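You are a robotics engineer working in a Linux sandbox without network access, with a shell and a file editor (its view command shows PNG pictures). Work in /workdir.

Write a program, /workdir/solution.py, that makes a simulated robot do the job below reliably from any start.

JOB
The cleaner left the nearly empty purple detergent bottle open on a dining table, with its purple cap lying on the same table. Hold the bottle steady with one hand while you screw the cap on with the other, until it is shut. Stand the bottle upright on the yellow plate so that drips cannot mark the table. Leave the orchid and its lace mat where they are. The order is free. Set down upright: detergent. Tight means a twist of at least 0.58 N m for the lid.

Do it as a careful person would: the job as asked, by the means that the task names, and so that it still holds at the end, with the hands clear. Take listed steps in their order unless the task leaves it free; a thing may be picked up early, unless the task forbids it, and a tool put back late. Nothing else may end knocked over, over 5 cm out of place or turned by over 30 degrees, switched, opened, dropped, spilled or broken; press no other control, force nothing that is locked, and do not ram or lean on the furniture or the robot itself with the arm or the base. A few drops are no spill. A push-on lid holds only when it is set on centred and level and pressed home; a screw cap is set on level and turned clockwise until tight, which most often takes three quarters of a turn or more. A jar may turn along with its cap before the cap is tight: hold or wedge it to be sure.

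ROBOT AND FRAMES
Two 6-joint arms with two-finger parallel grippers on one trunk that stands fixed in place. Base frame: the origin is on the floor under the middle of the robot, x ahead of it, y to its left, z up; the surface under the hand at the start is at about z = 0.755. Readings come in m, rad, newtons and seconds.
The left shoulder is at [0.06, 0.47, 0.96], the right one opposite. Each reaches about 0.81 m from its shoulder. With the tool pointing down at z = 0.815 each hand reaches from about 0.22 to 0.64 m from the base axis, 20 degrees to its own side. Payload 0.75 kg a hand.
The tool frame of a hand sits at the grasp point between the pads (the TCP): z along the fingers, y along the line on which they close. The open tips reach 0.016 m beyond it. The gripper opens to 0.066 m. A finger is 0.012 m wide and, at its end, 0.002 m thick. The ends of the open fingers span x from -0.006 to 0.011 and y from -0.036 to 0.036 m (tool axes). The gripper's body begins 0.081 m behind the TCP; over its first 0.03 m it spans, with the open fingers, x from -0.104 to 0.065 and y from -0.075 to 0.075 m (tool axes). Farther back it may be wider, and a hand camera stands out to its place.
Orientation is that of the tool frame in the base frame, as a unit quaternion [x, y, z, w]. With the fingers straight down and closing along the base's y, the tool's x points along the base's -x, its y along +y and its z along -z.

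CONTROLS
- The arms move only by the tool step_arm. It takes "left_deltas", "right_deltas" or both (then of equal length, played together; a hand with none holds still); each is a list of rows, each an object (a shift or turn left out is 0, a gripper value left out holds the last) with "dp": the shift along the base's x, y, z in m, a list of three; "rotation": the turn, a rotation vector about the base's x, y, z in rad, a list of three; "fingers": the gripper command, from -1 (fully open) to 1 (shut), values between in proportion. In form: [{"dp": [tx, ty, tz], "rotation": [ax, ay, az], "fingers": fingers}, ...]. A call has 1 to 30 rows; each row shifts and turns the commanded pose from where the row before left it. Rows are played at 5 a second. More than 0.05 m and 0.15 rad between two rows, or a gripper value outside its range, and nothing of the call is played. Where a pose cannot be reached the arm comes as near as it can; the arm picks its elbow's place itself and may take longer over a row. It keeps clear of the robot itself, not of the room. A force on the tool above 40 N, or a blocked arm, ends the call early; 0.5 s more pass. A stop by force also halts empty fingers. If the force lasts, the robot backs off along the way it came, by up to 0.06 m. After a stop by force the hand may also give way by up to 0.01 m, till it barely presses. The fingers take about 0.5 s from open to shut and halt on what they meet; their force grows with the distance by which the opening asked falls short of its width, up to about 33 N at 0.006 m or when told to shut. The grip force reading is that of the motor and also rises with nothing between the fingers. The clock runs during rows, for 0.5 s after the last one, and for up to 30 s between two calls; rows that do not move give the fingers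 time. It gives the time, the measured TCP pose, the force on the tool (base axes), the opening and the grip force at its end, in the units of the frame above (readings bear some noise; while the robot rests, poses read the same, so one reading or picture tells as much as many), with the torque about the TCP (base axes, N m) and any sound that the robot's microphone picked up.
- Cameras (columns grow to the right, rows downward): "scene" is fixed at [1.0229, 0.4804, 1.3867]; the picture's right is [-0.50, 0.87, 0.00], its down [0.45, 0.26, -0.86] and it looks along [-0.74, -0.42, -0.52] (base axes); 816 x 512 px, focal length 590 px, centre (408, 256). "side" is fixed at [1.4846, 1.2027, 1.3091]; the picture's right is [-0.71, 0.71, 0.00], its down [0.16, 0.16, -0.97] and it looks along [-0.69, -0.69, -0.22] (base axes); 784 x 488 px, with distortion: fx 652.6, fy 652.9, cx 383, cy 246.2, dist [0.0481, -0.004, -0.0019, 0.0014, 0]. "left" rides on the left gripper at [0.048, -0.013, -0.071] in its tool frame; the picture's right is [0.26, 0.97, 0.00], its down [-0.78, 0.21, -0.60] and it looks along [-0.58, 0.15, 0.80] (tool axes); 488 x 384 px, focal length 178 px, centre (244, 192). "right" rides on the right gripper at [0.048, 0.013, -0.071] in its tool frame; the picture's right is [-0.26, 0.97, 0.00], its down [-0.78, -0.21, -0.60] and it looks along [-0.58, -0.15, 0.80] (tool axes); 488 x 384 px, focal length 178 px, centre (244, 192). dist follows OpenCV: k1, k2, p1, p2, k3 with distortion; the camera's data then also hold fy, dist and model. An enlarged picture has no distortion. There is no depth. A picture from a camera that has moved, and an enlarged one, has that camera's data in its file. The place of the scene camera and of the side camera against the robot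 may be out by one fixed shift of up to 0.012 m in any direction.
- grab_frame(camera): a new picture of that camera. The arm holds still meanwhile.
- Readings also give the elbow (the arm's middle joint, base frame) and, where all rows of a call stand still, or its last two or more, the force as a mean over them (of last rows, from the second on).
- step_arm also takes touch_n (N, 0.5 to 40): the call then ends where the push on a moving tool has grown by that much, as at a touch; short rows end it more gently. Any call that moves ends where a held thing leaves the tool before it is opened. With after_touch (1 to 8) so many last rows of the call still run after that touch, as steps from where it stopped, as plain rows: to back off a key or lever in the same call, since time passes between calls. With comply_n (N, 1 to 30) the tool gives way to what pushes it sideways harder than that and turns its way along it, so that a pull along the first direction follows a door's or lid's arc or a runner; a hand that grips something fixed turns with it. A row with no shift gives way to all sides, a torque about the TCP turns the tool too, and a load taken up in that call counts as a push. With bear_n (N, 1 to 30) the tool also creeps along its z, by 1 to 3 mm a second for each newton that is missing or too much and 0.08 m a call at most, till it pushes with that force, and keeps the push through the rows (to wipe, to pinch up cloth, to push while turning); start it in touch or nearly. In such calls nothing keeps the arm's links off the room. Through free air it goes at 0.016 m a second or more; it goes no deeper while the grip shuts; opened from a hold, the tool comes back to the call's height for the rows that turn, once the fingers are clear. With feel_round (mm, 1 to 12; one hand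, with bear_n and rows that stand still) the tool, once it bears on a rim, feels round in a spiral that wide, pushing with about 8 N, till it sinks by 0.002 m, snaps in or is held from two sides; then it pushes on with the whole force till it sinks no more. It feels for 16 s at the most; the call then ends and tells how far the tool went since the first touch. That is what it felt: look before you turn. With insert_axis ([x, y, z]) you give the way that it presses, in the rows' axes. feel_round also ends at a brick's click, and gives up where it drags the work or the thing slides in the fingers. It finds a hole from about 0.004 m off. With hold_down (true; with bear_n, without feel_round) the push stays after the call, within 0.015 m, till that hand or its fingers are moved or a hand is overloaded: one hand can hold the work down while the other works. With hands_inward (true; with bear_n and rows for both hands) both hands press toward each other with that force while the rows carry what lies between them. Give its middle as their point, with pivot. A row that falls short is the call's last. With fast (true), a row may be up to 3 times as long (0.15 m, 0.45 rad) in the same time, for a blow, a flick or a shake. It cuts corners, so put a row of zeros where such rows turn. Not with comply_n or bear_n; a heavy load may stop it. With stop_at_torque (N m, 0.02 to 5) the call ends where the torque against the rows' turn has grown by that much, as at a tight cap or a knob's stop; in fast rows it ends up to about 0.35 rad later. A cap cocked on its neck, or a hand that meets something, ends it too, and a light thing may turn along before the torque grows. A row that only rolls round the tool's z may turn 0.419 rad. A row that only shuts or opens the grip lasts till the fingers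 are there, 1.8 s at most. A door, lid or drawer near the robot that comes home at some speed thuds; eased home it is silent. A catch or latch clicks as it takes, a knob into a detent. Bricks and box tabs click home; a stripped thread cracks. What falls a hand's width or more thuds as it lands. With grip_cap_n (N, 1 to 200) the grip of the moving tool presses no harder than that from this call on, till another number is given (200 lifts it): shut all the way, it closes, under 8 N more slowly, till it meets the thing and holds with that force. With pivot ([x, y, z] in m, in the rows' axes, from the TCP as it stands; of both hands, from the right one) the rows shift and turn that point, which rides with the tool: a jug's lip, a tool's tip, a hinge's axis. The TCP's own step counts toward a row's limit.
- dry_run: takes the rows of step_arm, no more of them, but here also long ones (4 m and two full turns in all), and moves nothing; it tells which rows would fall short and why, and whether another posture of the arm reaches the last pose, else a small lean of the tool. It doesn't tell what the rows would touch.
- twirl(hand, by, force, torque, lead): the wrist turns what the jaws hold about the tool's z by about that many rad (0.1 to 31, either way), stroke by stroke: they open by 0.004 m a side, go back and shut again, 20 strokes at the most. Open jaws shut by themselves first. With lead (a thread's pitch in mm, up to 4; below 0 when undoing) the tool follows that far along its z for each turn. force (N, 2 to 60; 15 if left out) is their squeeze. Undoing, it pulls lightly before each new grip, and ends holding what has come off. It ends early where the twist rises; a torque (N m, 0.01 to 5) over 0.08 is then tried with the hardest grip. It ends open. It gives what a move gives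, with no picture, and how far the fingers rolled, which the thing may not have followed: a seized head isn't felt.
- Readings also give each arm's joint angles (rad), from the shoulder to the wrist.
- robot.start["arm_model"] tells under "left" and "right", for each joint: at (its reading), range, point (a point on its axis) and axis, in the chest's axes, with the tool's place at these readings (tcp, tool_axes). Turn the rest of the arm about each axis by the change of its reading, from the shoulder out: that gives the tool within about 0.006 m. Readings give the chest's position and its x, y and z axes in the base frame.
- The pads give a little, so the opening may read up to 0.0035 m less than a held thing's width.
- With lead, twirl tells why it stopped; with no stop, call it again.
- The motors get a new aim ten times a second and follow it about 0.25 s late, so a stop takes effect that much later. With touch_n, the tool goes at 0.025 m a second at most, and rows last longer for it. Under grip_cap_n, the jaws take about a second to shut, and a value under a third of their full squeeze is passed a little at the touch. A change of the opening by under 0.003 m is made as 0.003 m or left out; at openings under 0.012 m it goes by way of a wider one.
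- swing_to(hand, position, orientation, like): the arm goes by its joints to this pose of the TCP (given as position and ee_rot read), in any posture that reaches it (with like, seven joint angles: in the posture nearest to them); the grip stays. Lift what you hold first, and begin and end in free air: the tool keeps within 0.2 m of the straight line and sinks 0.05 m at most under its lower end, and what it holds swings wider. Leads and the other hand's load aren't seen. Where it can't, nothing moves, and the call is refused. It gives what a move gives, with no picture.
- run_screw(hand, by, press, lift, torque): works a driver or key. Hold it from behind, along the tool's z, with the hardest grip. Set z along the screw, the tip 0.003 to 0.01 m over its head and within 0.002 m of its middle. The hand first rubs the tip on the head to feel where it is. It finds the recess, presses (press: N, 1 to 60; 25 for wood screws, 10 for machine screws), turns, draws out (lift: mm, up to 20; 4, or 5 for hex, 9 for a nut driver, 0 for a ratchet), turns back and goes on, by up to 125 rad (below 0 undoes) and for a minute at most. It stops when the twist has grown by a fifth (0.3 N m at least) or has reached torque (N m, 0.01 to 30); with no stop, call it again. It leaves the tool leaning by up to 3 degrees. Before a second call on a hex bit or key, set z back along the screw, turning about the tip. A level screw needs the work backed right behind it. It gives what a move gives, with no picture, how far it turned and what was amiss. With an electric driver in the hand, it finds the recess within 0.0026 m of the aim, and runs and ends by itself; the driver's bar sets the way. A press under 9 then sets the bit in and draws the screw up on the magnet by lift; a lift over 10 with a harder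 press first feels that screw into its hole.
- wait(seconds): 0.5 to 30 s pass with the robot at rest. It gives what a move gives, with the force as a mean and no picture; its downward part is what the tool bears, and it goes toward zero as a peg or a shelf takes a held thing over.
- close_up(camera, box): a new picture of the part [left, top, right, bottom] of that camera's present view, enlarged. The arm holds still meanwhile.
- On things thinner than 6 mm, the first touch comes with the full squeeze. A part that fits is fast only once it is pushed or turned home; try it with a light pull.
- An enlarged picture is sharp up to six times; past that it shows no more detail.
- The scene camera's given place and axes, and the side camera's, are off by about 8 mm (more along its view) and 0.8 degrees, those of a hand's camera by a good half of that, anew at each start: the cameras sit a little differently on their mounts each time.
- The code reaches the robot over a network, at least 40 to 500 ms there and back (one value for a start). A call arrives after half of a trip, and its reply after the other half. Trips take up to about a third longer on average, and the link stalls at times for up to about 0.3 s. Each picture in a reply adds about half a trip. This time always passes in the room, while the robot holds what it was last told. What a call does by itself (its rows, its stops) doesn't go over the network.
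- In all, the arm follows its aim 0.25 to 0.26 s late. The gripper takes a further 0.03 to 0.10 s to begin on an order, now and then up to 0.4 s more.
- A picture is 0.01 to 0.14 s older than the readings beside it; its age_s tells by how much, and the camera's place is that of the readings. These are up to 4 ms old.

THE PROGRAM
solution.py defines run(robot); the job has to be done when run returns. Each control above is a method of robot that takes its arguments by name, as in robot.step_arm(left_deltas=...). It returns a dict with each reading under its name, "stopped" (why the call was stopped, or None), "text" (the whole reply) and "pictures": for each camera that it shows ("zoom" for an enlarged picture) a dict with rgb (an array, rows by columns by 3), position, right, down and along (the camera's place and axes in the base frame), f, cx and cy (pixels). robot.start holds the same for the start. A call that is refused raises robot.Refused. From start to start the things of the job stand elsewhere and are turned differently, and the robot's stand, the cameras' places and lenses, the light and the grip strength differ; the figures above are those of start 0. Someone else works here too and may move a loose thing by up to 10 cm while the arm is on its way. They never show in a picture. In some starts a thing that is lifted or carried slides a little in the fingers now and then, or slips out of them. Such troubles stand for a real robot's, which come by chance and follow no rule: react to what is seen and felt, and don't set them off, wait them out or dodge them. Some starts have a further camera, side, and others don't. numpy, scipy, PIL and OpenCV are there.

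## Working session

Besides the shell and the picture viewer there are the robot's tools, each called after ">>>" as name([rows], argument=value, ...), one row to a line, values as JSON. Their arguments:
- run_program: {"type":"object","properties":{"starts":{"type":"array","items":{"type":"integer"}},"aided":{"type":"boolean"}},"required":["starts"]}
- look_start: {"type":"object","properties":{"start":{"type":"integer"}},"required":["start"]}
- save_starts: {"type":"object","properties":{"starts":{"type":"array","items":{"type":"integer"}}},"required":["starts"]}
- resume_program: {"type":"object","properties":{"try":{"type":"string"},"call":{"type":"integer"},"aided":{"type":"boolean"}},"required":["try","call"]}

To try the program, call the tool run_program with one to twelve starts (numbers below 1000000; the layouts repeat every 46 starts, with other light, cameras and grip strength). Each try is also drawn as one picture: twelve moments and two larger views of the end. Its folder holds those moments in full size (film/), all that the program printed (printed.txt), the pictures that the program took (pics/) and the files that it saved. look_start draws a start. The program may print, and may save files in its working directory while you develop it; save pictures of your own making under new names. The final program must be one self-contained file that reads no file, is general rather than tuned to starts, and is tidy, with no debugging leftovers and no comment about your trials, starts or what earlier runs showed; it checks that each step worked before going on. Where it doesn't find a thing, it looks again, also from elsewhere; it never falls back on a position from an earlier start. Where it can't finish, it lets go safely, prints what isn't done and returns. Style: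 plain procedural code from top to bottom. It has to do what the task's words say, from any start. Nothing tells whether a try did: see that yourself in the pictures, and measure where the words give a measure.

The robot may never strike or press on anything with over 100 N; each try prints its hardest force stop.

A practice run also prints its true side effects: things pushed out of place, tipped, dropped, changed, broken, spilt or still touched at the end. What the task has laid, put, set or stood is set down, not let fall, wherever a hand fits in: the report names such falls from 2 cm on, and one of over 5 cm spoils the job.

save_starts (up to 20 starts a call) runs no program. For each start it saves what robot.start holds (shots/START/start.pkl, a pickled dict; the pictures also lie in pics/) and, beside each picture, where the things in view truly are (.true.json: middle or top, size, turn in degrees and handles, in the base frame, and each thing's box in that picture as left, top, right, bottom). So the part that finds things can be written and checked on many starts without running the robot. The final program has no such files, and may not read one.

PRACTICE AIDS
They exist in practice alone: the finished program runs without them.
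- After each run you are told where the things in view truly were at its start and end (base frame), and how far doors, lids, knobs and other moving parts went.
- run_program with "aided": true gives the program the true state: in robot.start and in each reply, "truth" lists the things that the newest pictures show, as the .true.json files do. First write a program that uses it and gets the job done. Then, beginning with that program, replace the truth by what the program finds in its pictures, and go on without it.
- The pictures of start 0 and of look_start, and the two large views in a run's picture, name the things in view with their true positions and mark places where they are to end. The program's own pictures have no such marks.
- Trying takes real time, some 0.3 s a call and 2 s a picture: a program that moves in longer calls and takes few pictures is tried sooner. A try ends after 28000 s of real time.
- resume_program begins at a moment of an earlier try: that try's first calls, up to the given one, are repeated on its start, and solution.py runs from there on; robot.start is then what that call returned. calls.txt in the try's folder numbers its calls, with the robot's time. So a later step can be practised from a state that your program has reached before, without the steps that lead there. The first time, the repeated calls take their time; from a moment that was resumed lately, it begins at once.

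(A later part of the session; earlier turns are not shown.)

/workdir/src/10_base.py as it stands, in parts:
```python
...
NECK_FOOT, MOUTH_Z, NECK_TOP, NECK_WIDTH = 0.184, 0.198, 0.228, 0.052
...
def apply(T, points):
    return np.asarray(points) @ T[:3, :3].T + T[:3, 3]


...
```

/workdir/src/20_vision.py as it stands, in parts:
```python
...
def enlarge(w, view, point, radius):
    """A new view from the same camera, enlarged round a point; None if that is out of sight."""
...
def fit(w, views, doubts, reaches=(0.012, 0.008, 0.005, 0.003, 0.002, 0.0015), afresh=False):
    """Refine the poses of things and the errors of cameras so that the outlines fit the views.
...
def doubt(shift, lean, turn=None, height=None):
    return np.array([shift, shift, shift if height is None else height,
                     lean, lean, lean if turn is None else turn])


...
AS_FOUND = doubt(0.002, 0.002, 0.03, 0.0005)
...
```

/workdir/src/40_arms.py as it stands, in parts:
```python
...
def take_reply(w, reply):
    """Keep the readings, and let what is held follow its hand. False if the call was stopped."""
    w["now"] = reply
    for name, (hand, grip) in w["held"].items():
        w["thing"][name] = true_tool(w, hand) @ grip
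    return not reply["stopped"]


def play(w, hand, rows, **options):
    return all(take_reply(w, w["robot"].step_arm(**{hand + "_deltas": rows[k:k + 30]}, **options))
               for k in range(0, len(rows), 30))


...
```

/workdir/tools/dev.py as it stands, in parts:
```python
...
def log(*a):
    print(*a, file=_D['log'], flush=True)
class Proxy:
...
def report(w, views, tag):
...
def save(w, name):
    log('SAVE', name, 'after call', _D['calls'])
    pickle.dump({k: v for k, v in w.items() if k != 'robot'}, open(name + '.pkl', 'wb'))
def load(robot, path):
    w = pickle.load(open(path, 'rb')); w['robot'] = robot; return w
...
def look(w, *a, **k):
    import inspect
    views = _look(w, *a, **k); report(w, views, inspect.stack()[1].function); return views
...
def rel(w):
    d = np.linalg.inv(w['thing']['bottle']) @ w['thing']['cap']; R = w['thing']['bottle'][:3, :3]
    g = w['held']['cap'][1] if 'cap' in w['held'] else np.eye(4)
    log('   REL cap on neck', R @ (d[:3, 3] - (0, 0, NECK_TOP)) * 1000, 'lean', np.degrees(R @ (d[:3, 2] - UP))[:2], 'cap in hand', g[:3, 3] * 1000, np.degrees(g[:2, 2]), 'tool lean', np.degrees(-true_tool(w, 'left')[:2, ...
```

```bash
cd /workdir && cat src/30_survey.py src/40_arms.py
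```

```text
def support(w, views, name):
    """How well the views bear out a thing's pose: points on its edges, less some for the others."""
    rated = [agreement(w, view, name, 0.003) for view in views]
    return sum(np.sqrt(count) * (share - 0.35) for count, share in rated)


def candidates(w, view, name):
    """The likeliest poses of a thing in one view."""
    w["thing"].pop(name, None)
    T, score = search(w, view, name, standing(0.45, 0.1))
    if name != "bottle":
        return [T] if score > 0.3 else []
    tried = [search(w, view, name, standing(*T[:2, 3], yaw)) for yaw in np.arange(12) * np.pi / 6]
    tried.sort(key=lambda found: -found[1])
    return [P for T, score in tried[:3] if score > 0.3 for P in (T, T @ pose(turn=np.pi * UP))]


def locate(w, views, name):
    """Find a thing anywhere on the table. True if it is found."""
    best = None
    for view in views:
        for T in candidates(w, view, name):
            w["thing"][name] = T
            fit(w, [view], {name: ON_TABLE}, (0.015, 0.01, 0.008, 0.006))
            count, share = agreement(w, view, name, 0.004)
            merit = support(w, views, name)
            if count >= 12 and share > 0.5 and (best is None or merit > best[0]):
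                best = merit, w["thing"][name]
    w["thing"].pop(name, None)
    if best:
        w["thing"][name] = best[1]
    return best is not None


def view_quality(w, view):
    """The share of all outlines in a view that lies on edges; 0 if too little is in view."""
    rated = [agreement(w, view, name) for name in w["thing"]]
    total = sum(count for count, _ in rated)
    return sum(count * share for count, share in rated) / total if total >= 25 else 0.0


def align_hand(w, view):
    """Fit a hand's error to its camera's view, from the present value or from a rough search."""
    hand, fixed = view["eye"], {name: AS_FOUND / 100 for name in w["thing"]}
    before, tried = w["error"][hand], []
    for rough in (False, True):
        w["error"][hand] = before
        if rough:
            aim_camera(w, view, [name for name in fixed if name not in w["held"]])
        fit(w, [view], {hand: doubt(0.006, 0.04), **fixed}, (0.02, 0.015, 0.01, 0.006, 0.004, 0.002))
        tried.append((view_quality(w, view), w["error"][hand]))
        if tried[-1][0] > 0.75:
            break
    quality, error = max(tried, key=lambda t: t[0])
    w["error"][hand] = error if quality > 0.4 else before


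def is_seen(w, views, name):
    return any(count >= 15 and share > 0.6 for count, share in (agreement(w, v, name) for v in views))


def refine(w, views):
    doubts = {name: IN_HAND if name in w["held"] else AS_FOUND for name in w["thing"]}
    fit(w, views, {**doubts, **{hand: doubt(0.003, 0.015) for hand in HANDS}})


def look(w):
    """Bring the things' poses and the hands' errors up to date; w["seen"] tells what was seen."""
    views = [make_view(w, eye, photograph(w, eye)) for eye in EYES]
    things, errors, held = dict(w["thing"]), dict(w["error"]), dict(w["held"])
    refine(w, views)
    lost = [name for name in SHAPES if name not in things or not is_seen(w, views, name)]
    if lost or min(view_quality(w, view) for view in views[1:]) < 0.6:
        w["error"], w["held"] = errors, held
        w["thing"] = {name: T for name, T in things.items() if name not in lost}
        for name in lost:
            if name in w["held"] or not locate(w, views, name):
                w["thing"].update({name: things[name]} if name in things else {})
        for view in views[1:]:
            align_hand(w, view)
        refine(w, views)
    w["seen"] = {name for name in w["thing"] if is_seen(w, views, name)}
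    w["sighted"] = {view["eye"] for view in views if view_quality(w, view) > 0.6}
    return views


def calibrate(w, first):
    """Fit the mounts of the hands' cameras, then the errors of all cameras and the things together."""
    pictures = {eye: photograph(w, eye) for eye in EYES}
    for hand in HANDS:
        calibrate_mount(w, hand, [first[hand], make_view(w, hand, pictures[hand])])
    views = [make_view(w, eye, pictures[eye]) for eye in EYES]
    cameras = {"scene": doubt(0.006, 0.008), **{hand: doubt(0.003, 0.05) for hand in HANDS}}
    for asked in (views[:1], views):
        for name in SHAPES:
            locate(w, asked, name)
        things = {name: ON_TABLE for name in w["thing"]}
        fit(w, asked, {**cameras, **things}, (0.008, 0.005, 0.003, 0.002), afresh=True)
        for view in views[1:]:
            align_hand(w, view)
        fit(w, views, {**cameras, **things}, (0.01, 0.008, 0.006, 0.004, 0.003, 0.002), afresh=True)


# ---------------------------------------------------------------- the arms

def tool_pose(place, heading, tilt=0.0):
    """Fingers down, then tilted up toward the heading; they close across the heading."""
    return pose(place, heading * UP) @ pose(turn=(0, -tilt, 0)) @ FINGERS_DOWN


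def backed(T, distance):
    return T @ pose((0, 0, -distance))


def as_read(w, hand, T):
    return nudged(T, -w["error"][hand])


def bearing(w, hand, point):
    x, y = (np.asarray(point)[:2] - w["shoulder"][hand][:2])
    return np.arctan2(y, x)


def comfort(w, hand, T):
    """How far a tool pose lies inside the arm's limits; below 0 it is out of reach."""
    T = as_read(w, hand, T)
    wrist = backed(T, HAND_LENGTH)[:3, 3]
    span = np.linalg.norm(wrist - w["shoulder"][hand])
    rise = np.arcsin((wrist[2] - w["shoulder"][hand][2]) / span)
    bend = np.arccos(min(span / ARM_LENGTH, 1))
    forearm = Rotation.from_euler("ZY", [bearing(w, hand, wrist), bend - rise]).as_matrix()
    x, y, z = (forearm.T @ T[:3, :3]).T
    roll, pitch, twist = np.arctan2(z[1], -z[2]), np.arccos(np.clip(z[0], -1, 1)), np.arctan2(y[0], -x[0])
    return min((0.975 * ARM_LENGTH - span) * 10, rise + bend - 0.2, pitch - 0.25, 2.15 - pitch,
               2.95 - abs(roll), 2.95 - abs(twist))


def path(w, hand, start, end, pace):
    """Poses from start to end, at most pace apart, that turn the way the wrist can."""
    ends = []
    for T in (start, end):
        turn = Rotation.from_matrix((T @ FINGERS_DOWN)[:3, :3])
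        ahead = bearing(w, hand, T[:3, 3])
        heading = ahead + wrap(2 * np.arctan2(*turn.as_quat()[2:]) - ahead)
        ends.append(np.r_[T[:3, 3], heading, (Rotation.from_rotvec(-heading * UP) * turn).as_rotvec()])
    way = ends[1] - ends[0]
    length = max(np.linalg.norm(way[:3]), (abs(way[3]) + np.linalg.norm(way[4:])) / 4)
    return [pose(p[:3], p[3] * UP) @ pose(turn=p[4:]) @ FINGERS_DOWN
            for p in np.linspace(*ends, int(length / pace) + 2)]


def clearance(w, hand, poses, names):
    """The least distance from the hand at these poses to the table, the named things and the other hand."""
    other = true_tool(w, HANDS[hand == "left"])
    points = np.concatenate([apply(other, HAND_CORNERS)] + [
        apply(w["thing"][n], stack[:, ::3]).reshape(-1, 3) for n in names for stack in SHAPES[n]])
    least = np.inf
    for T in poses:
        local = apply(np.linalg.inv(T), points)[:, None]
        outside = np.maximum(np.maximum(HAND_BOXES[:, 0] - local, local - HAND_BOXES[:, 1]), 0)
        least = min(least, np.sqrt((outside ** 2).sum(axis=2).min()),
                    apply(T, HAND_CORNERS)[:, 2].min() - TABLE_Z)
    return least


def take_reply(w, reply):
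    """Keep the readings, and let what is held follow its hand. False if the call was stopped."""
    w["now"] = reply
    for name, (hand, grip) in w["held"].items():
        w["thing"][name] = true_tool(w, hand) @ grip
    return not reply["stopped"]


def play(w, hand, rows, **options):
    return all(take_reply(w, w["robot"].step_arm(**{hand + "_deltas": rows[k:k + 30]}, **options))
               for k in range(0, len(rows), 30))


def row(change):
    return {"dp": [float(v) for v in change[:3]], "rotation": [float(v) for v in change[3:]]}


def move(w, hand, targets, pace=FREE_PACE, **options):
    poses = [true_tool(w, hand)]
    for target in targets:
        poses += path(w, hand, poses[-1], target, pace)[1:]
    poses = [as_read(w, hand, T) for T in poses]
    return play(w, hand, [row(difference(b, a)) for a, b in zip(poses, poses[1:])] + [{}], **options)


def settle(w, hand, target, tolerance=0.0012, tries=4):
    """Make up for the joints' friction with a few small moves. Returns the distance that is left."""
    for attempt in range(tries + 1):
        miss = difference(as_read(w, hand, target), read_tool(w, hand))
        left = max(np.linalg.norm(miss[:3]), 0.06 * np.linalg.norm(miss[3:]))
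        count = int(left / SLOW_PACE) + 1
        if left < tolerance or attempt == tries or not play(w, hand, [row(0.75 * miss / count)] * count + [{}]):
            return left


def set_fingers(w, hand, opening, force=200):
    """Open or shut the fingers; returns how wide they end."""
    play(w, hand, [{"fingers": 1 - 2 * opening / OPENING}, {}], grip_cap_n=force)
    return w["now"][hand + "_width"]


def overhead(w, hand, T):
    """T raised to the travelling height, and drawn toward the shoulder until it is in reach."""
    T = raised(T, max(TRAVEL_Z - T[2, 3], 0))
    inward = -0.01 * pose(turn=bearing(w, hand, T[:3, 3]) * UP)[:3, 0]
    drawn_in = [nudged(T, np.r_[k * inward, 0, 0, 0]) for k in range(16)]
    return next((P for P in drawn_in if comfort(w, hand, P) > 0), T)


def route(w, hand, target):
    """Waypoints of a way to target that is in reach and clear, or None."""
    start = true_tool(w, hand)
    names = [name for name in w["thing"] if name not in w["held"] or w["held"][name][0] != hand]
    room = min(0.03, 0.7 * clearance(w, hand, [start, target], names))
    high = overhead(w, hand, start), overhead(w, hand, target)
    for stops in ([target], [high[1], target], [high[0], target], [*high, target]):
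        poses = [P for a, b in zip([start] + stops, stops) for P in path(w, hand, a, b, 0.015)[1:]]
        if min(comfort(w, hand, P) for P in poses) > -0.08 and clearance(w, hand, poses, names) >= room:
            return stops
    return None


def travel(w, hand, target):
    stops = route(w, hand, target)
    return stops is not None and move(w, hand, stops)


def watch_pose(w, hand):
    """Where a hand waits, out of the way, with its camera on the table."""
    place, towards = np.array(WATCH[hand])
    x, y, z = towards - place
    return tool_pose(place, np.arctan2(y, x), np.arctan2(np.hypot(x, y), -z))
```

```bash
cd /workdir && cat src/50_steps.py tools/dev.py /tmp/exp.py tools/build.sh; ls runs | tail -20
```

```text
# ---------------------------------------------------------------- picking up and setting down

def plan_carry(w, name, hands, height, goals, tilts):
    """The easiest grasp at this height on a thing's axis that can take it to one of the goals.

    goals holds (cost, pose) pairs. Returns the hand, the tool's pose in the thing's frame and the
    goal, or None.
    """
    T, options = w["thing"][name], []
    others = [n for n in ("bottle", "cap") if gap(w["thing"][n], T) > 0.02]
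    for hand, tilt, turn in product(hands, np.radians(tilts), YAWS - np.pi):
        start = backed(tool_pose(apply(T, (0, 0, height)), bearing(w, hand, T[:3, 3]) + turn, tilt), PAD)
        grip = np.linalg.inv(T) @ start
        ease = min(comfort(w, hand, P) for P in (backed(start, HOVER), raised(start, LIFT)))
        if ease > 0 and clearance(w, hand, [start, backed(start, HOVER)], others) > 0.009:
            for cost, goal in goals:
                least = min(ease, comfort(w, hand, raised(goal @ grip, HOVER)))
                spin = abs(wrap(yaw_of(goal) - yaw_of(T)))
                cost += tilt + 0.1 * abs(turn) + (0.05 + 0.5 * tilt) * spin - 2 * min(least, 0.2)
                options += [(cost, hand, grip, goal)] if least > 0 else []
    for _, hand, grip, goal in sorted(options, key=lambda option: option[0])[:200]:
        way = path(w, hand, raised(T @ grip, LIFT), raised(goal @ grip, LIFT), 0.02)
        if (min(comfort(w, hand, P) for P in way) > 0 and clearance(w, hand, way, others) > 0.009
                and route(w, hand, backed(T @ grip, HOVER))):
            return hand, grip, goal
    return None


def reach_for(w, hand, name, grip):
    """Bring the open fingers round a thing, by sight. False if it has moved or the hand is stopped."""
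    planned = w["thing"][name]
    if not travel(w, hand, backed(planned @ grip, HOVER)):
        return False
    for distance in (HOVER, 0.7 * HOVER):
        settle(w, hand, backed(w["thing"][name] @ grip, distance), 0.003, 2)
        look(w)
        change = difference(w["thing"][name], planned)
        if name not in w["seen"] or hand not in w["sighted"] or np.linalg.norm(change[:2]) > 0.012:
            return False
    target = w["thing"][name] @ grip
    settle(w, hand, backed(target, 0.6 * HOVER), 0.0015, 2)
    return move(w, hand, [target], SLOW_PACE) and settle(w, hand, target, 0.002, 2) < 0.005


def grasp(w, hand, name, width):
    """Shut the fingers. True if they hold something of the right width."""
    if not width - 0.008 < set_fingers(w, hand, 0) < width + 0.004:
        return False
    w["held"][name] = hand, np.linalg.inv(true_tool(w, hand)) @ w["thing"][name]
    return True


def let_go(w, hand):
    """Open the fingers and draw the hand back along them."""
    w["held"] = {name: hold for name, hold in w["held"].items() if hold[0] != hand}
    set_fingers(w, hand, OPENING)
    move(w, hand, [backed(true_tool(w, hand), HOVER + 0.01)], CARRY_PACE)


def tool_for(w, name, T):
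    """The pose of the holding hand that puts a thing at T."""
    return T @ np.linalg.inv(w["held"][name][1])


def lift(w, hand, height):
    """Raise a hand to a height; the joints' friction eats part of each move."""
    start = true_tool(w, hand)
    for _ in range(4):
        target = raised(start, height - start[2, 3])
        if true_tool(w, hand)[2, 3] > height - 0.004 or not move(w, hand, [target], CARRY_PACE):
            return


def carry(w, name, width, hand, grip, goal):
    """Pick a thing up, carry it low over the table and set it down at goal."""
    if reach_for(w, hand, name, grip) and grasp(w, hand, name, width):
        lift(w, hand, true_tool(w, hand)[2, 3] + LIFT)
        look(w)
        move(w, hand, [tool_for(w, name, raised(goal, LIFT))], CARRY_PACE)
        look(w)
        settle(w, hand, tool_for(w, name, raised(goal, 0.01)), 0.003, 2)
        settle(w, hand, tool_for(w, name, raised(goal, -0.002)), 0.002, 3)
        w["thing"][name] = standing(*w["thing"][name][:2, 3], yaw_of(w["thing"][name]), goal[2, 3])
    let_go(w, hand)
    look(w)


# ---------------------------------------------------------------- the steps of the job

def on_plate(w, yaw):
    return standing(*w["thing"]["plate"][:2, 3], yaw, TABLE_Z + PLATE_FLOOR)


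def handle_grip(pitch=0.25):
    return backed(tool_pose(HANDLE_AT, np.pi, np.pi / 2 - pitch), PAD - 0.004)


def work_place(w):
    """Where the bottle stands best for the right hand at its handle and the left hand over its neck."""
    best = -np.inf, None
    for x in w["near_x"] + np.arange(0, 0.08, 0.01):
        for y in np.arange(-0.05, 0.25, 0.01):
            T = standing(x, y, WORK_YAW)
            over = tool_pose((x, y, TABLE_Z + NECK_TOP + 0.06), bearing(w, "left", (x, y)))
            ease = min(comfort(w, "left", over), comfort(w, "right", T @ handle_grip()),
                       10 * (gap(T, w["thing"]["plate"]) - PLATE_RADIUS - 0.07))
            best = max(best, (ease, T), key=lambda option: option[0])
    return best[1]


def stage_cap(w):
    goals = [(0, on_plate(w, yaw)) for yaw in YAWS]
    plan = plan_carry(w, "cap", ["left"], CAP_GRIP, goals, (0, 10, 20, 30, 40, 50))
    if plan:
        carry(w, "cap", CAP_WIDTH, *plan)


def bring_bottle(w, place):
    goals = [(1.5 * min(abs(wrap(yaw)), 0.6) + 0.1 * abs(wrap(yaw)), place @ pose(turn=yaw * UP)) for yaw in YAWS]
    plan = plan_carry(w, "bottle", HANDS, NECK_GRIP, goals, (0, 10, 20, 30, 40, 50))
    if plan:
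        travel(w, HANDS[plan[0] == "left"], watch_pose(w, HANDS[plan[0] == "left"]))
        carry(w, "bottle", NECK_WIDTH, *plan)


def wake(robot):
    start = robot.start
    w = {"robot": robot, "now": start, "thing": {}, "held": {}, "seen": set(), "sighted": set(),
         "error": {eye: np.zeros(6) for eye in EYES}, "told_mount": {"scene": np.eye(4)}, "shoulder": {}}
    for hand in HANDS:
        camera = reported_camera(start["pictures"][hand])
        w["told_mount"][hand] = np.linalg.inv(read_tool(w, hand)) @ camera
        w["shoulder"][hand] = np.add(start["chest position"], start["arm_model"][hand]["point"][1])
    w["mount"] = dict(w["told_mount"])
    first = {hand: make_view(w, hand, start["pictures"][hand]) for hand in HANDS}
    for hand in ("right", "left"):
        move(w, hand, [watch_pose(w, hand)])
    calibrate(w, first)
    return w


# ================= dev only
import pickle, time, os
np.set_printoptions(precision=1, suppress=True, linewidth=220)
_NAME = {'laundry detergent': 'bottle', 'lid': 'cap', 'waffle plate': 'plate'}
_D = {'truth': {}, 'n': 0, 'calls': 0, 'pics': [], 'log': open('dev.txt', 'w')}
def log(*a):
    print(*a, file=_D['log'], flush=True)
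class Proxy:
    def __init__(s, r): s.r = r; s.start = r.start; s.Refused = r.Refused
    def __getattr__(s, k):
        def f(**kw):
            try:
                rep = getattr(s.r, k)(**kw)
            except Exception as e:
                log('   REFUSED', k, e); raise
            _D['calls'] += 1
            for t in rep.get('truth') or []:
                if t['name'] in _NAME: _D['truth'][_NAME[t['name']]] = t
            if k not in ('grab_frame', 'close_up', 'dry_run'):
                h = kw.get('hand') or ('left' if 'left_deltas' in kw or k == 'wait' else 'right')
                rows = kw.get(h + '_deltas', [])
                log('   #%d' % _D['calls'], k, h, len(rows), np.sum([r.get('dp', [0, 0, 0]) for r in rows] + [[0, 0, 0]], axis=0) * 1000,
                    {a: b for a, b in kw.items() if 'deltas' not in a and a != 'hand'} or '', [r['fingers'] for r in rows if 'fingers' in r] or '',
                    't', rep['clock'], 'p', np.array(rep[h + '_position']) * 1000, 'F', np.array(rep[h + '_wrist_force']), 'M', rep[h + '_torque'], 'w', rep[h + '_width'], rep[h + '_grip_force'],
                    'STOP ' + str(rep['stopped']) if rep['stopped'] else '')
                if k != 'step_arm' or rep['stopped'] or 'bear_n' in kw or 'sound' in rep['text'].lower():
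                    log('      TEXT', ' | '.join(l for l in rep['text'].split('\n') if not l.startswith(('left_', 'right_', 'chest', 'clock')))[:700])
            else:
                _D['last'] = rep
            return rep
        return f
def overlay(w, view):
    im = view['rgb'].astype(np.uint8).copy(); im[view['hidden'] > 0] = im[view['hidden'] > 0] * 0.8 + (25, 0, 0)
    for n, P, N, off, found, sz in match_outlines(w, view, list(w['thing']), .0025):
        px = project(view, apply(np.linalg.inv(camera_of(w, view)) @ w['thing'][n], P))
        for a, o, f in zip(px, off, found):
            cv2.circle(im, tuple(np.round(a).astype(int)), 1 if im.shape[1] > 600 else 0, (0, 255, 0) if f and abs(o) < max(1, .0015 / sz) else (255, 0, 0), -1)
    return im
def report(w, views, tag):
    _D['n'] += 1
    log('LOOK', _D['n'], tag, 'seen', sorted(w['seen']), 'sighted', sorted(w['sighted']), 'held', list(w['held']),
        *[(v['eye'][0], ['%d:%.2f' % agreement(w, v, n) for n in w['thing']]) for v in views])
    log('     err', *[(h[0], np.r_[w['error'][h][:3] * 1000, np.degrees(w['error'][h][3:])]) for h in HANDS])
    for n, T in w['thing'].items():
        t = _D['truth'].get(n); mid = apply(T, (0, 0, {'bottle': .114, 'cap': .02, 'plate': .007}[n]))
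        log('     ', n, T[:3, 3] * 1000, 'yaw %.0f lean %.1f' % (np.degrees(yaw_of(T)), np.degrees(lean_of(T))),
            *(('| true', np.array(t['centre']) * 1000, 'off', (mid - t['centre']) * 1000, 'yaw', t['yaw'], 'tilt', t['tilt'], t['foot_top_z']) if t else ()))
    ims = [overlay(w, v) for v in views]
    ims = [cv2.resize(i, (i.shape[1] * 384 // i.shape[0], 384), interpolation=cv2.INTER_AREA) for i in ims]
    cv2.imwrite('look%02d.jpg' % _D['n'], np.hstack(ims)[..., ::-1], [1, 92])
def save(w, name):
    log('SAVE', name, 'after call', _D['calls'])
    pickle.dump({k: v for k, v in w.items() if k != 'robot'}, open(name + '.pkl', 'wb'))
def load(robot, path):
    w = pickle.load(open(path, 'rb')); w['robot'] = robot; return w
_look = look
def look(w, *a, **k):
    import inspect
    views = _look(w, *a, **k); report(w, views, inspect.stack()[1].function); return views
_plan = plan_carry
def plan_carry(w, name, *a):
    t = time.process_time(); p = _plan(w, name, *a)
    if p:
        G = w['thing'][name] @ p[1]
        log('PLAN', name, p[0], 'tilt %.0f' % np.degrees(np.pi - lean_of(G)), 'heading %.0f' % np.degrees(yaw_of(G @ FINGERS_DOWN)), 'goal', p[2][:3, 3] * 1000, '%.0f' % np.degrees(yaw_of(p[2])), '%.1fs' % (time.process_time() - t))
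    else: log('PLAN', name, 'none')
    return p
def rel(w):
    d = np.linalg.inv(w['thing']['bottle']) @ w['thing']['cap']; R = w['thing']['bottle'][:3, :3]
    g = w['held']['cap'][1] if 'cap' in w['held'] else np.eye(4)
    log('   REL cap on neck', R @ (d[:3, 3] - (0, 0, NECK_TOP)) * 1000, 'lean', np.degrees(R @ (d[:3, 2] - UP))[:2], 'cap in hand', g[:3, 3] * 1000, np.degrees(g[:2, 2]), 'tool lean', np.degrees(-true_tool(w, 'left')[:2, 2]))
def close(w):
    views = look(w)
    neck = apply(w['thing']['bottle'], (0, 0, NECK_TOP + .005))
    z = enlarge(w, views[0], neck, .06)
    views = [z] + views[1:]
    fit(w, views, {'bottle': AS_FOUND, 'plate': AS_FOUND, 'cap': IN_HAND, 'left': doubt(.002, .01), 'right': doubt(.003, .015)}, (.003, .002, .001, .0007))
    rel(w); report(w, views, 'zoom')
def run(robot):
    robot = Proxy(robot)
    w = load(robot, '/workdir/runs/006_start%d/held.pkl' % S); w['held'] = {}
    c = w['thing']['cap']; w['thing']['cap'] = standing(*c[:2, 3], 0, TABLE_Z + PLATE_FLOOR)
    b = w['thing']['bottle']; w['thing']['bottle'] = standing(*b[:2, 3], yaw_of(b))
    look(w)
    B = w['thing']['bottle']; c = w['thing']['cap']
    head = bearing(w, 'left', B[:3, 3])
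    grip = np.linalg.inv(c) @ backed(tool_pose(apply(c, (0, 0, CAP_GRIP)), head), PAD)
    log('reach', reach_for(w, 'left', 'cap', grip), grasp(w, 'left', 'cap', CAP_WIDTH))
    lift(w, 'left', true_tool(w, 'left')[2, 3] + LIFT); look(w); rel(w)
    def over(h, side=0):
        B = w['thing']['bottle']
        T = B @ pose((0, 0, NECK_TOP + h), (0, 0, yaw_of(w['thing']['cap']) - yaw_of(B)))
        return tool_for(w, 'cap', nudged(T, np.r_[-np.sin(head) * side, np.cos(head) * side, 0, 0, 0, 0]))
    t = true_tool(w, 'left'); top = over(.02, .01)
    move(w, 'left', [overhead(w, 'left', raised(t, top[2, 3] - t[2, 3])), top], CARRY_PACE)
    close(w)
    for h, side in ((.022, .007), (.016, .005), (.011, .003), (.007, .0015), (.004, .0005), (.002, 0)):
        move(w, 'left', [over(h, side)], SLOW_PACE); rel(w)
        if h in (.011, .002): close(w)
    save(w, 'over')
    move(w, 'left', [over(-.012)], .002, touch_n=6); rel(w); close(w)
    save(w, 'in')
S = 0
#!/bin/bash
# usage: build.sh [extra files...]
cd /workdir; cat src/[0-9]*.py "$@" > solution.py; python3 -c "import ast;ast.parse(open('solution.py').read())"; wc -l solution.py
003_start12
003_start13
003_start14
003_start18
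003_start2
003_start3
003_start4
003_start5
003_start7
003_start8
004_start0
004_start10
004_start14
005_start14
006_start0
006_start2
006_start9
007_start0
008_start0
009_start0
```

```bash
cd /workdir && cat runs/009_start0/dev.txt | cut -c1-330 | tail -75; ls runs/009_start0 runs/009_start0/film
```

```text
   #15 step_arm left 3 [-2.6  1.1 -3.5]   t 129.4 p [482.7 267.3 817.6] F [1.5 0.  4.9] M [0.05, 0.16, 0.02] w 0.0656 0.0 
   #16 step_arm left 7 [ -1.9   0.9 -28.9]   t 131.5 p [480.9 269.4 788.7] F [ 2.8 -1.6  5.8] M [0.14, 0.38, 0.08] w 0.0656 0.1 
   #17 step_arm left 2 [0 0 0] {'grip_cap_n': 200} [1.0] t 133.3 p [480.9 269.8 788.5] F [ 0.1 -1.   7.5] M [0.11, 0.34, -0.04] w 0.0568 33.1 
reach True True
   #18 step_arm left 4 [ 0.  0. 28.]   t 134.7 p [472.5 274.2 794.8] F [ -0.2   1.2 -10.1] M [-0.27, -0.29, 0.07] w 0.0568 32.8 
   #19 step_arm left 3 [ 8.4 -4.4 21.7]   t 136.0 p [480.7 270.4 815.7] F [ 1.7 -0.8 -8.8] M [-0.1, -0.19, 0.01] w 0.0568 33.1 
LOOK 4 run seen ['bottle', 'cap', 'plate'] sighted ['left', 'right', 'scene'] held ['cap'] ('s', ['92:0.68', '207:1.00', '36:0.78']) ('l', ['37:1.00', '153:0.99', '155:0.82']) ('r', ['93:0.99', '0:0.00', '0:0.00'])
     err ('l', array([ 2.3,  2.2,  2.1, -1.9,  0.1,  0.5])) ('r', array([12.5,  0.8, 16.4,  5.2,  2.9, -2. ]))
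      bottle [372.8  92.3 754.9] yaw -97 lean 0.0 | true [373.  92. 869.] off [-0.1  0.3 -0.1] yaw -96.0 tilt 0 [0.755, 0.983]
      plate [481.  270.2 754.7] yaw -1 lean 0.2 | true [478. 270. 762.] off [ 3.   0.2 -0.3] yaw -135.0 tilt 0 [0.755, 0.77]
      cap [483.3 271.3 786.8] yaw -0 lean 0.3 | true [481. 271. 806.] off [2.3 0.4 0.8] yaw -140.0 tilt 0 [0.786, 0.826]
   REL cap on neck [ 110.3  179.  -196.2] lean [-0.2  0.2] cap in hand [-1.2 -0.6 31. ] [0.2 0.1] tool lean [-0.1 -0. ]
   #23 step_arm left 30 [ -66.3 -111.8  216.5]   t 143.7 p [ 423.7  153.3 1048.3] F [-15.7  14.6  -9. ] M [-0.36, -0.21, -0.09] w 0.0568 32.8 
   #24 step_arm left 7 [-36.2 -61.   -0.4]   t 145.8 p [ 387.4   93.1 1048.9] F [-15.2  19.   -9.4] M [-0.37, -0.16, -0.06] w 0.0568 32.5 
LOOK 5 close seen ['bottle', 'cap', 'plate'] sighted ['left', 'right', 'scene'] held ['cap'] ('s', ['158:0.73', '284:0.92', '42:0.74']) ('l', ['231:0.97', '194:0.97', '126:0.53']) ('r', ['89:1.00', '0:0.00', '0:0.00'])
     err ('l', array([ 1.4,  3.4,  2.6, -1.7,  1.1, -0.2])) ('r', array([13.6,  1.6, 16.5,  5.3,  2.7, -2. ]))
      bottle [374.3  93.4 755. ] yaw -97 lean 0.1 | true [373.  92. 869.] off [1.3 1.6 0. ] yaw -96.0 tilt 0 [0.755, 0.983]
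      plate [480.8 270.  754.6] yaw -1 lean 0.2 | true [478. 270. 762.] off [ 2.8  0.  -0.4] yaw -135.0 tilt 0 [0.755, 0.77]
      cap [ 389.7   95.  1020.6] yaw -1 lean 1.7 | true [ 388.   93. 1039.] off [1.2 2.4 1.6] yaw -141.0 tilt 2 [1.018, 1.061]
   REL cap on neck [15.4  1.5 37.6] lean [-1.4  1.3] cap in hand [-0.9 -0.5 30.8] [0.6 0.3] tool lean [-1.3  0.7]
LOOK 6 zoom seen ['bottle', 'cap', 'plate'] sighted ['left', 'right', 'scene'] held ['cap'] ('s', ['267:0.81', '0:0.00', '202:1.00']) ('l', ['231:0.97', '198:0.99', '129:0.53']) ('r', ['91:1.00', '0:0.00', '0:0.00'])
     err ('l', array([ 1.9,  3.7,  2.4, -1.8,  1.1, -0.1])) ('r', array([14. ,  1.6, 16.3,  5.4,  2.5, -2. ]))
      bottle [374.9  93.5 754.9] yaw -97 lean 0.1 | true [373.  92. 869.] off [ 1.8  1.6 -0.1] yaw -96.0 tilt 0 [0.755, 0.983]
      plate [480.6 269.6 754.7] yaw -1 lean 0.2 | true [478. 270. 762.] off [ 2.6 -0.4 -0.3] yaw -135.0 tilt 0 [0.755, 0.77]
      cap [ 390.1   95.3 1020.5] yaw -1 lean 2.0 | true [ 388.   93. 1039.] off [1.6 2.8 1.5] yaw -141.0 tilt 2 [1.018, 1.061]
   #29 step_arm left 5 [ -9.3   2.2 -15.6]   t 149.0 p [ 379.6   94.2 1030.8] F [ 7.1 -8.4  6.8] M [0.3, 0.12, 0.03] w 0.0568 33.2 
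   REL cap on neck [ 6.7  3.7 19.5] lean [ 0.3 -0.6] cap in hand [-0.9 -0.5 30.8] [0.6 0.3] tool lean [ 0.4 -1.2]
   #30 step_arm left 2 [-3.  -0.1 -3.5]   t 150.0 p [ 377.6   94.  1015.9] F [ 16.5 -19.1   7. ] M [0.41, 0.14, 0.0] w 0.0568 33.1 
   REL cap on neck [4.4 3.8 4.6] lean [ 0.9 -1.1] cap in hand [-0.9 -0.5 30.8] [0.6 0.3] tool lean [ 1.  -1.7]
   #31 step_arm left 3 [-2.5 -1.2  6.4]   t 151.3 p [ 375.6   91.3 1020. ] F [ 12.5 -15.1   2.4] M [0.12, -0.05, -0.02] w 0.0568 33.2 
   REL cap on neck [2.8 0.6 8.7] lean [ 0.2 -0.3] cap in hand [-0.9 -0.5 30.8] [0.6 0.3] tool lean [ 0.3 -0.9]
LOOK 7 close seen ['bottle', 'cap', 'plate'] sighted ['left', 'right', 'scene'] held ['cap'] ('s', ['160:0.82', '287:0.91', '39:0.77']) ('l', ['240:0.95', '208:0.97', '99:0.79']) ('r', ['90:0.98', '0:0.00', '0:0.00'])
     err ('l', array([ 1.2,  3.1,  2.3, -1.6,  1. ,  0. ])) ('r', array([13.9,  1.3, 16.2,  5.5,  2.4, -1.9]))
      bottle [374.7  93.3 755.1] yaw -97 lean 0.1 | true [373.  92. 869.] off [1.6 1.5 0.1] yaw -96.0 tilt 0 [0.755, 0.983]
      plate [480.9 270.  754.7] yaw -1 lean 0.2 | true [478. 270. 762.] off [ 2.9  0.1 -0.3] yaw -135.0 tilt 0 [0.755, 0.77]
      cap [377.1  94.  991.3] yaw -0 lean 0.6 | true [ 376.   92. 1010.] off [1.1 1.8 1.3] yaw -140.0 tilt 1 [0.99, 1.031]
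   REL cap on neck [2.5 0.5 8.6] lean [ 0.1 -0.5] cap in hand [-1.  -0.2 31. ] [0.5 0.2] tool lean [ 0.1 -0.9]
LOOK 8 zoom seen ['bottle', 'cap', 'plate'] sighted ['left', 'right', 'scene'] held ['cap'] ('s', ['270:0.92', '0:0.00', '232:0.86']) ('l', ['242:0.97', '211:0.97', '96:0.77']) ('r', ['92:0.99', '0:0.00', '0:0.00'])
     err ('l', array([ 1.1,  3.4,  2.5, -1.8,  1. ,  0.1])) ('r', array([14.2,  1.3, 16.1,  5.6,  2.3, -1.9]))
      bottle [375.   93.4 754.9] yaw -97 lean 0.2 | true [373.  92. 869.] off [ 1.8  1.6 -0.1] yaw -96.0 tilt 0 [0.755, 0.983]
      plate [481.  269.5 754.8] yaw -1 lean 0.2 | true [478. 270. 762.] off [ 3.  -0.5 -0.2] yaw -135.0 tilt 0 [0.755, 0.77]
      cap [377.2  94.3 991.5] yaw -0 lean 0.4 | true [ 376.   92. 1010.] off [1.2 2.1 1.5] yaw -140.0 tilt 1 [0.99, 1.031]
   #36 step_arm left 2 [-1.4  0.8 -1.6]   t 153.8 p [ 374.    92.7 1018.2] F [ 17.4 -19.3   5.7] M [0.37, 0.2, -0.01] w 0.0568 32.9 
   REL cap on neck [1.1 1.6 6.8] lean [-0.3  0.1] cap in hand [-1.  -0.2 31. ] [0.5 0.2] tool lean [-0.3 -0.3]
   #37 step_arm left 2 [-0.6 -1.3 -2.8]   t 154.9 p [ 372.9   92.4 1018.2] F [ 14.3 -16.6   6.8] M [0.39, 0.17, -0.02] w 0.0568 33.0 
   REL cap on neck [-0.1  1.2  6.8] lean [-0.   0.2] cap in hand [-1.  -0.2 31. ] [0.5 0.2] tool lean [ 0.  -0.2]
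   #38 step_arm left 2 [ 0.1 -1.3 -4.8]   t 155.9 p [ 372.    90.4 1015.4] F [ 12.6 -15.5   6. ] M [0.38, 0.2, -0.03] w 0.0568 33.1 
   REL cap on neck [-0.9 -0.9  4. ] lean [-0.3  0.5] cap in hand [-1.  -0.2 31. ] [0.5 0.2] tool lean [-0.2  0.1]
LOOK 9 close seen ['bottle', 'cap', 'plate'] sighted ['left', 'right', 'scene'] held ['cap'] ('s', ['157:0.76', '289:0.91', '33:0.64']) ('l', ['291:0.96', '208:0.95', '90:0.81']) ('r', ['88:1.00', '0:0.00', '0:0.00'])
     err ('l', array([ 0.9,  3.2,  1.9, -1.6,  0.9,  0.2])) ('r', array([13.6,  1. , 16. ,  5.7,  2.1, -1.8]))
      bottle [374.6  93.2 755.1] yaw -97 lean 0.2 | true [373.  92. 869.] off [1.4 1.5 0.1] yaw -96.0 tilt 0 [0.755, 0.983]
      plate [481.  270.1 754.8] yaw -2 lean 0.2 | true [478. 270. 762.] off [ 3.   0.1 -0.2] yaw -135.0 tilt 0 [0.755, 0.77]
      cap [373.5  92.9 986.1] yaw -0 lean 0.5 | true [ 372.   91. 1005.] off [1.4 2.  1.1] yaw -140.0 tilt 0 [0.985, 1.026]
   REL cap on neck [-0.8 -0.7  3.6] lean [-0.3  0.3] cap in hand [-0.8 -0.  31.2] [0.3 0.2] tool lean [-0.4  0.1]
LOOK 10 zoom seen ['bottle', 'cap', 'plate'] sighted ['left', 'right', 'scene'] held ['cap'] ('s', ['267:0.93', '0:0.00', '231:0.85']) ('l', ['287:0.95', '209:0.97', '94:0.83']) ('r', ['91:0.99', '0:0.00', '0:0.00'])
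     err ('l', array([ 1.2,  3.5,  2.2, -1.8,  0.8,  0.3])) ('r', array([14. ,  1.1, 15.6,  5.8,  1.9, -1.9]))
      bottle [375.2  93.4 754.9] yaw -97 lean 0.2 | true [373.  92. 869.] off [ 1.9  1.6 -0.1] yaw -96.0 tilt 0 [0.755, 0.983]
      plate [481.2 269.7 754.9] yaw -2 lean 0.2 | true [478. 270. 762.] off [ 3.2 -0.3 -0.1] yaw -135.0 tilt 0 [0.755, 0.77]
      cap [373.8  93.2 986.5] yaw -0 lean 0.6 | true [ 372.   91. 1005.] off [1.7 2.4 1.5] yaw -140.0 tilt 0 [0.985, 1.026]
SAVE over after call 42
   #43 step_arm left 9 [  1.    0.5 -15.6] {'touch_n': 6}  t 159.1 p [ 372.5   89.9 1012.9] F [-1.3  0.3  0.1] M [-0.05, -0.19, 0.03] w 0.0568 32.9 STOP stopped in row 5 (left hand): the force on the tool changed by as much as was asked; the commanded pose now lies on the row's line, as far along as the tool got
      TEXT left joints allow a turn about the tool's z of: [2.967, -2.967] | stopped in row 5 (left hand): the force on the tool changed by as much as was asked; the commanded pose now lies on the row's line, as far along as the tool got
   REL cap on neck [-0.2 -1.4  1.1] lean [-0.5  0.7] cap in hand [-0.8 -0.  31.2] [0.3 0.2] tool lean [-0.6  0.4]
LOOK 11 close seen ['bottle', 'cap', 'plate'] sighted ['left', 'right', 'scene'] held ['cap'] ('s', ['152:0.82', '284:0.93', '32:0.56']) ('l', ['294:0.96', '204:0.97', '90:0.79']) ('r', ['90:0.99', '0:0.00', '0:0.00'])
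     err ('l', array([ 0.8,  2.8,  1.8, -1.6,  0.8,  0.3])) ('r', array([13.4,  0.8, 15.8,  5.9,  1.9, -1.8]))
      bottle [374.7  93.  755.1] yaw -97 lean 0.2 | true [373.  92. 869.] off [1.4 1.3 0.1] yaw -96.0 tilt 0 [0.755, 0.983]
      plate [481.1 270.2 754.9] yaw -2 lean 0.2 | true [478. 270. 762.] off [ 3.1  0.2 -0.1] yaw -135.0 tilt 0 [0.755, 0.77]
      cap [373.9  91.7 983.4] yaw -0 lean 0.7 | true [ 373.   90. 1003.] off [0.7 1.9 0.4] yaw -140.0 tilt 1 [0.982, 1.023]
   REL cap on neck [-0.4 -1.7  1. ] lean [-0.5  0.6] cap in hand [-0.7 -0.3 31.2] [0.3 0.2] tool lean [-0.7  0.4]
LOOK 12 zoom seen ['bottle', 'cap', 'plate'] sighted ['left', 'right', 'scene'] held ['cap'] ('s', ['272:0.93', '0:0.00', '227:0.86']) ('l', ['297:0.96', '208:0.97', '91:0.81']) ('r', ['89:0.99', '0:0.00', '0:0.00'])
     err ('l', array([ 1. ,  3.2,  2.1, -1.7,  0.7,  0.4])) ('r', array([13.8,  1.1, 15.5,  5.9,  1.8, -1.8]))
      bottle [375.2  93.3 754.8] yaw -97 lean 0.2 | true [373.  92. 869.] off [ 1.8  1.5 -0.2] yaw -96.0 tilt 0 [0.755, 0.983]
      plate [481.4 269.9 755. ] yaw -2 lean 0.3 | true [478. 270. 762.] off [ 3.4 -0.1 -0.1] yaw -135.0 tilt 0 [0.755, 0.77]
      cap [374.   92.1 983.8] yaw -0 lean 1.0 | true [ 373.   90. 1003.] off [0.8 2.4 0.8] yaw -140.0 tilt 1 [0.982, 1.023]
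SAVE in after call 47
runs/009_start0:
calls.txt
dev.txt
film
film.png
in.pkl
look01.jpg
look02.jpg
look03.jpg
look04.jpg
look05.jpg
look06.jpg
look07.jpg
look08.jpg
look09.jpg
look10.jpg
look11.jpg
look12.jpg
over.pkl
pics
printed.txt
solution.py

runs/009_start0/film:
00_117s.png
01_117s.png
02_122s.png
03_126s.png
04_133s.png
05_136s.png
06_144s.png
07_146s.png
08_151s.png
09_156s.png
10_159s.png
11_160s.png
```

View /workdir/runs/009_start0/look12.jpg

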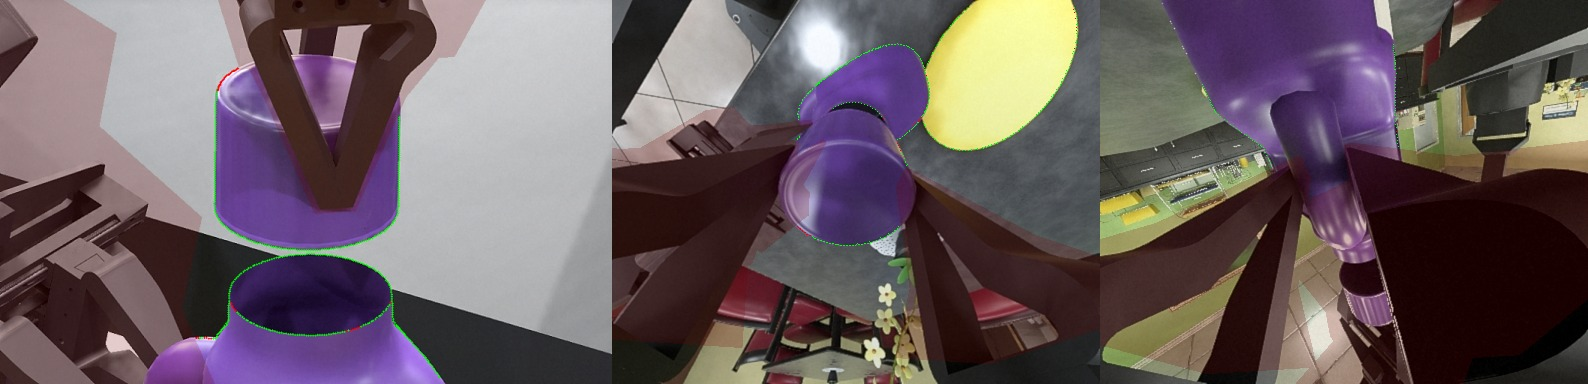

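```bash
cd /workdir && cat runs/009_start0/printed.txt | tail -30 | cut -c1-600; ls runs/009_start0/pics | tail; tail -5 runs/009_start0/calls.txt | cut -c1-300; cat start0/pics/000_scene.true.json 2>/dev/null | head -60
```

```text
169_zoom.json
169_zoom.png
171_scene.json
171_scene.png
172_left.json
172_left.png
173_right.json
173_right.png
174_zoom.json
174_zoom.png
148 159.1 s step_arm
149 159.2 s grab_frame
150 159.5 s grab_frame
151 159.7 s grab_frame
152 160.2 s close_up
```

```bash
cd /workdir && cp /tmp/exp.py tools/exp_009.py && cat > /tmp/close.py <<'EOF'
def close(w):
    views = look(w)
    neck = apply(w['thing']['bottle'], (0, 0, NECK_TOP + .005))
    z = enlarge(w, views[0], neck, .06)
    views = [z] + views[1:]
    fit(w, views, {'bottle': AS_FOUND, 'plate': AS_FOUND, 'cap': doubt(.001, .05), 'left': doubt(.002, .01), 'right': doubt(.003, .015)}, (.005, .003, .002, .001, .0007))
    rel(w); report(w, views, 'zoom')
EOF
cat /tmp/close.py > /tmp/exp.py; cat >> /tmp/exp.py <<'EOF'
def run(robot):
    robot = Proxy(robot)
    w = load(robot, '/workdir/runs/009_start0/in.pkl')
    play(w, 'left', [{}] * 10, bear_n=8, feel_round=3); rel(w)
    close(w); save(w, 'felt')
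EOF
tools/build.sh tools/dev.py /tmp/exp.py
```

```text
966 solution.py
```

>>> resume_program(try="009_start0", call=152, aided=true)

```text
start 0: the program ran to its end; ended at 173 s after 5 calls; force stops 0; side effects: laundry soap/cap is still touched; laundry soap is still touched; picture: runs/010_start0/film.png
truly, at the start (base frame, m): laundry detergent middle [0.461, -0.048, 0.869], turned 32.0 degrees; waffle plate middle [0.481, 0.269, 0.762], turned -135.0 degrees; lid middle [0.516, 0.092, 0.775], turned -135.0 degrees
truly, at the end (base frame, m): laundry detergent middle [0.374, 0.092, 0.869], turned -97.0 degrees; waffle plate middle [0.478, 0.27, 0.762], turned -135.0 degrees; lid middle [0.374, 0.092, 0.969], turned -141.0 degrees; artificial orchid middle [0.725, -0.023, 0.913], turned -105.0 degrees; plastic lace doily middle [0.735, 0.014, 0.755], turned -115.0 degrees
```

```bash
cd /workdir && cat runs/010_start0/dev.txt | cut -c1-600
```

```text
   #1 step_arm left 10 [0 0 0] {'bear_n': 8, 'feel_round': 3}  t 171.6 p [374.   92.  978.8] F [ 5.1 -6.1  4.3] M [0.4, 0.13, 0.0] w 0.0568 33.6 STOP stopped in row 10 (left hand): it sank and bears again, or is held from two sides; the commanded pose is now the measured one
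      TEXT left joints allow a turn about the tool's z of: [2.967, -2.967] | the left tool went since the first touch: [0.0016, 0.0022, -0.0339] | stopped in row 10 (left hand): it sank and bears again, or is held from two sides; the commanded pose is now the measured one
   REL cap on neck [  1.3  -0.2 -33.1] lean [-0.9  1.8] cap in hand [-0.7 -0.3 31.2] [0.3 0.2] tool lean [-1.1  1.6]
LOOK 1 close seen ['bottle', 'cap', 'plate'] sighted ['left', 'right', 'scene'] held ['cap'] ('s', ['127:0.78', '285:0.92', '19:0.58']) ('l', ['311:0.99', '173:1.00', '80:0.86']) ('r', ['87:0.98', '0:0.00', '0:0.00'])
     err ('l', array([ 0.8,  3.5,  0.5, -1.6,  0.7,  0.3])) ('r', array([13.1,  0.5, 15.4,  6. ,  1.7, -1.8]))
      bottle [375.3  93.1 755. ] yaw -97 lean 0.2 | true [374.  92. 869.] off [0.9 1.4 0. ] yaw -97.0 tilt 0 [0.755, 0.983]
      plate [481.2 270.2 755. ] yaw -3 lean 0.3 | true [478. 270. 762.] off [ 3.1  0.2 -0. ] yaw -135.0 tilt 0 [0.755, 0.77]
      cap [375.7  93.4 948.1] yaw -0 lean 1.8 | true [374.  92. 969.] off [ 1.4  1.9 -0.9] yaw -141.0 tilt 0 [0.949, 0.989]
   REL cap on neck [  0.6   0.  -35.2] lean [ 0.4 -0.1] cap in hand [-1.1 -0.7 31.2] [-2.1  0.3] tool lean [-1.3  1.5]
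LOOK 2 zoom seen ['bottle', 'cap', 'plate'] sighted ['left', 'right', 'scene'] held ['cap'] ('s', ['69:0.96', '0:0.00', '140:0.96']) ('l', ['311:0.99', '168:1.00', '74:0.84']) ('r', ['86:0.97', '0:0.00', '0:0.00'])
     err ('l', array([ 1.2,  4.3, -0.1, -1.7,  0.5,  0.3])) ('r', array([14. ,  1. , 15.1,  6.1,  1.6, -1.8]))
      bottle [376.1  93.6 754.8] yaw -97 lean 0.2 | true [374.  92. 869.] off [ 1.7  1.9 -0.2] yaw -97.0 tilt 0 [0.755, 0.983]
      plate [481.8 270.6 754.9] yaw -3 lean 0.3 | true [478. 270. 762.] off [ 3.8  0.6 -0.1] yaw -135.0 tilt 0 [0.755, 0.77]
      cap [376.   94.2 947.6] yaw 0 lean 0.3 | true [374.  92. 969.] off [ 2.1  2.2 -1.4] yaw -141.0 tilt 0 [0.949, 0.989]
SAVE felt after call 5
```

```bash
cd /workdir && cat /tmp/close.py > /tmp/exp.py; cat >> /tmp/exp.py <<'EOF'
def run(robot):
    robot = Proxy(robot)
    w = load(robot, '/workdir/runs/010_start0/felt.pkl')
    w['held'] = {}
    for k in range(2):
        rep = robot.twirl(hand='left', by=8, force=20, torque=0.8, lead=3)
        take_reply(w, rep); log(rep['left_joint angles'], [k for k in rep])
        close(w)
    save(w, 'twirled')
EOF
tools/build.sh tools/dev.py /tmp/exp.py
```

```text
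970 solution.py
```

>>> resume_program(try="010_start0", call=157, aided=true)

```text
start 0: the program ran to its end; ended at 207 s after 10 calls; force stops 0; side effects: laundry soap is still touched; picture: runs/011_start0/film.png
truly, at the start (base frame, m): laundry detergent middle [0.461, -0.048, 0.869], turned 32.0 degrees; waffle plate middle [0.481, 0.269, 0.762], turned -135.0 degrees; lid middle [0.516, 0.092, 0.775], turned -135.0 degrees
truly, at the end (base frame, m): laundry detergent middle [0.375, 0.091, 0.869], turned -97.0 degrees; waffle plate middle [0.478, 0.27, 0.762], turned -135.0 degrees; lid middle [0.375, 0.092, 0.968], turned 70.0 degrees; artificial orchid middle [0.725, -0.023, 0.913], turned -105.0 degrees; plastic lace doily middle [0.735, 0.014, 0.755], turned -115.0 degrees
```

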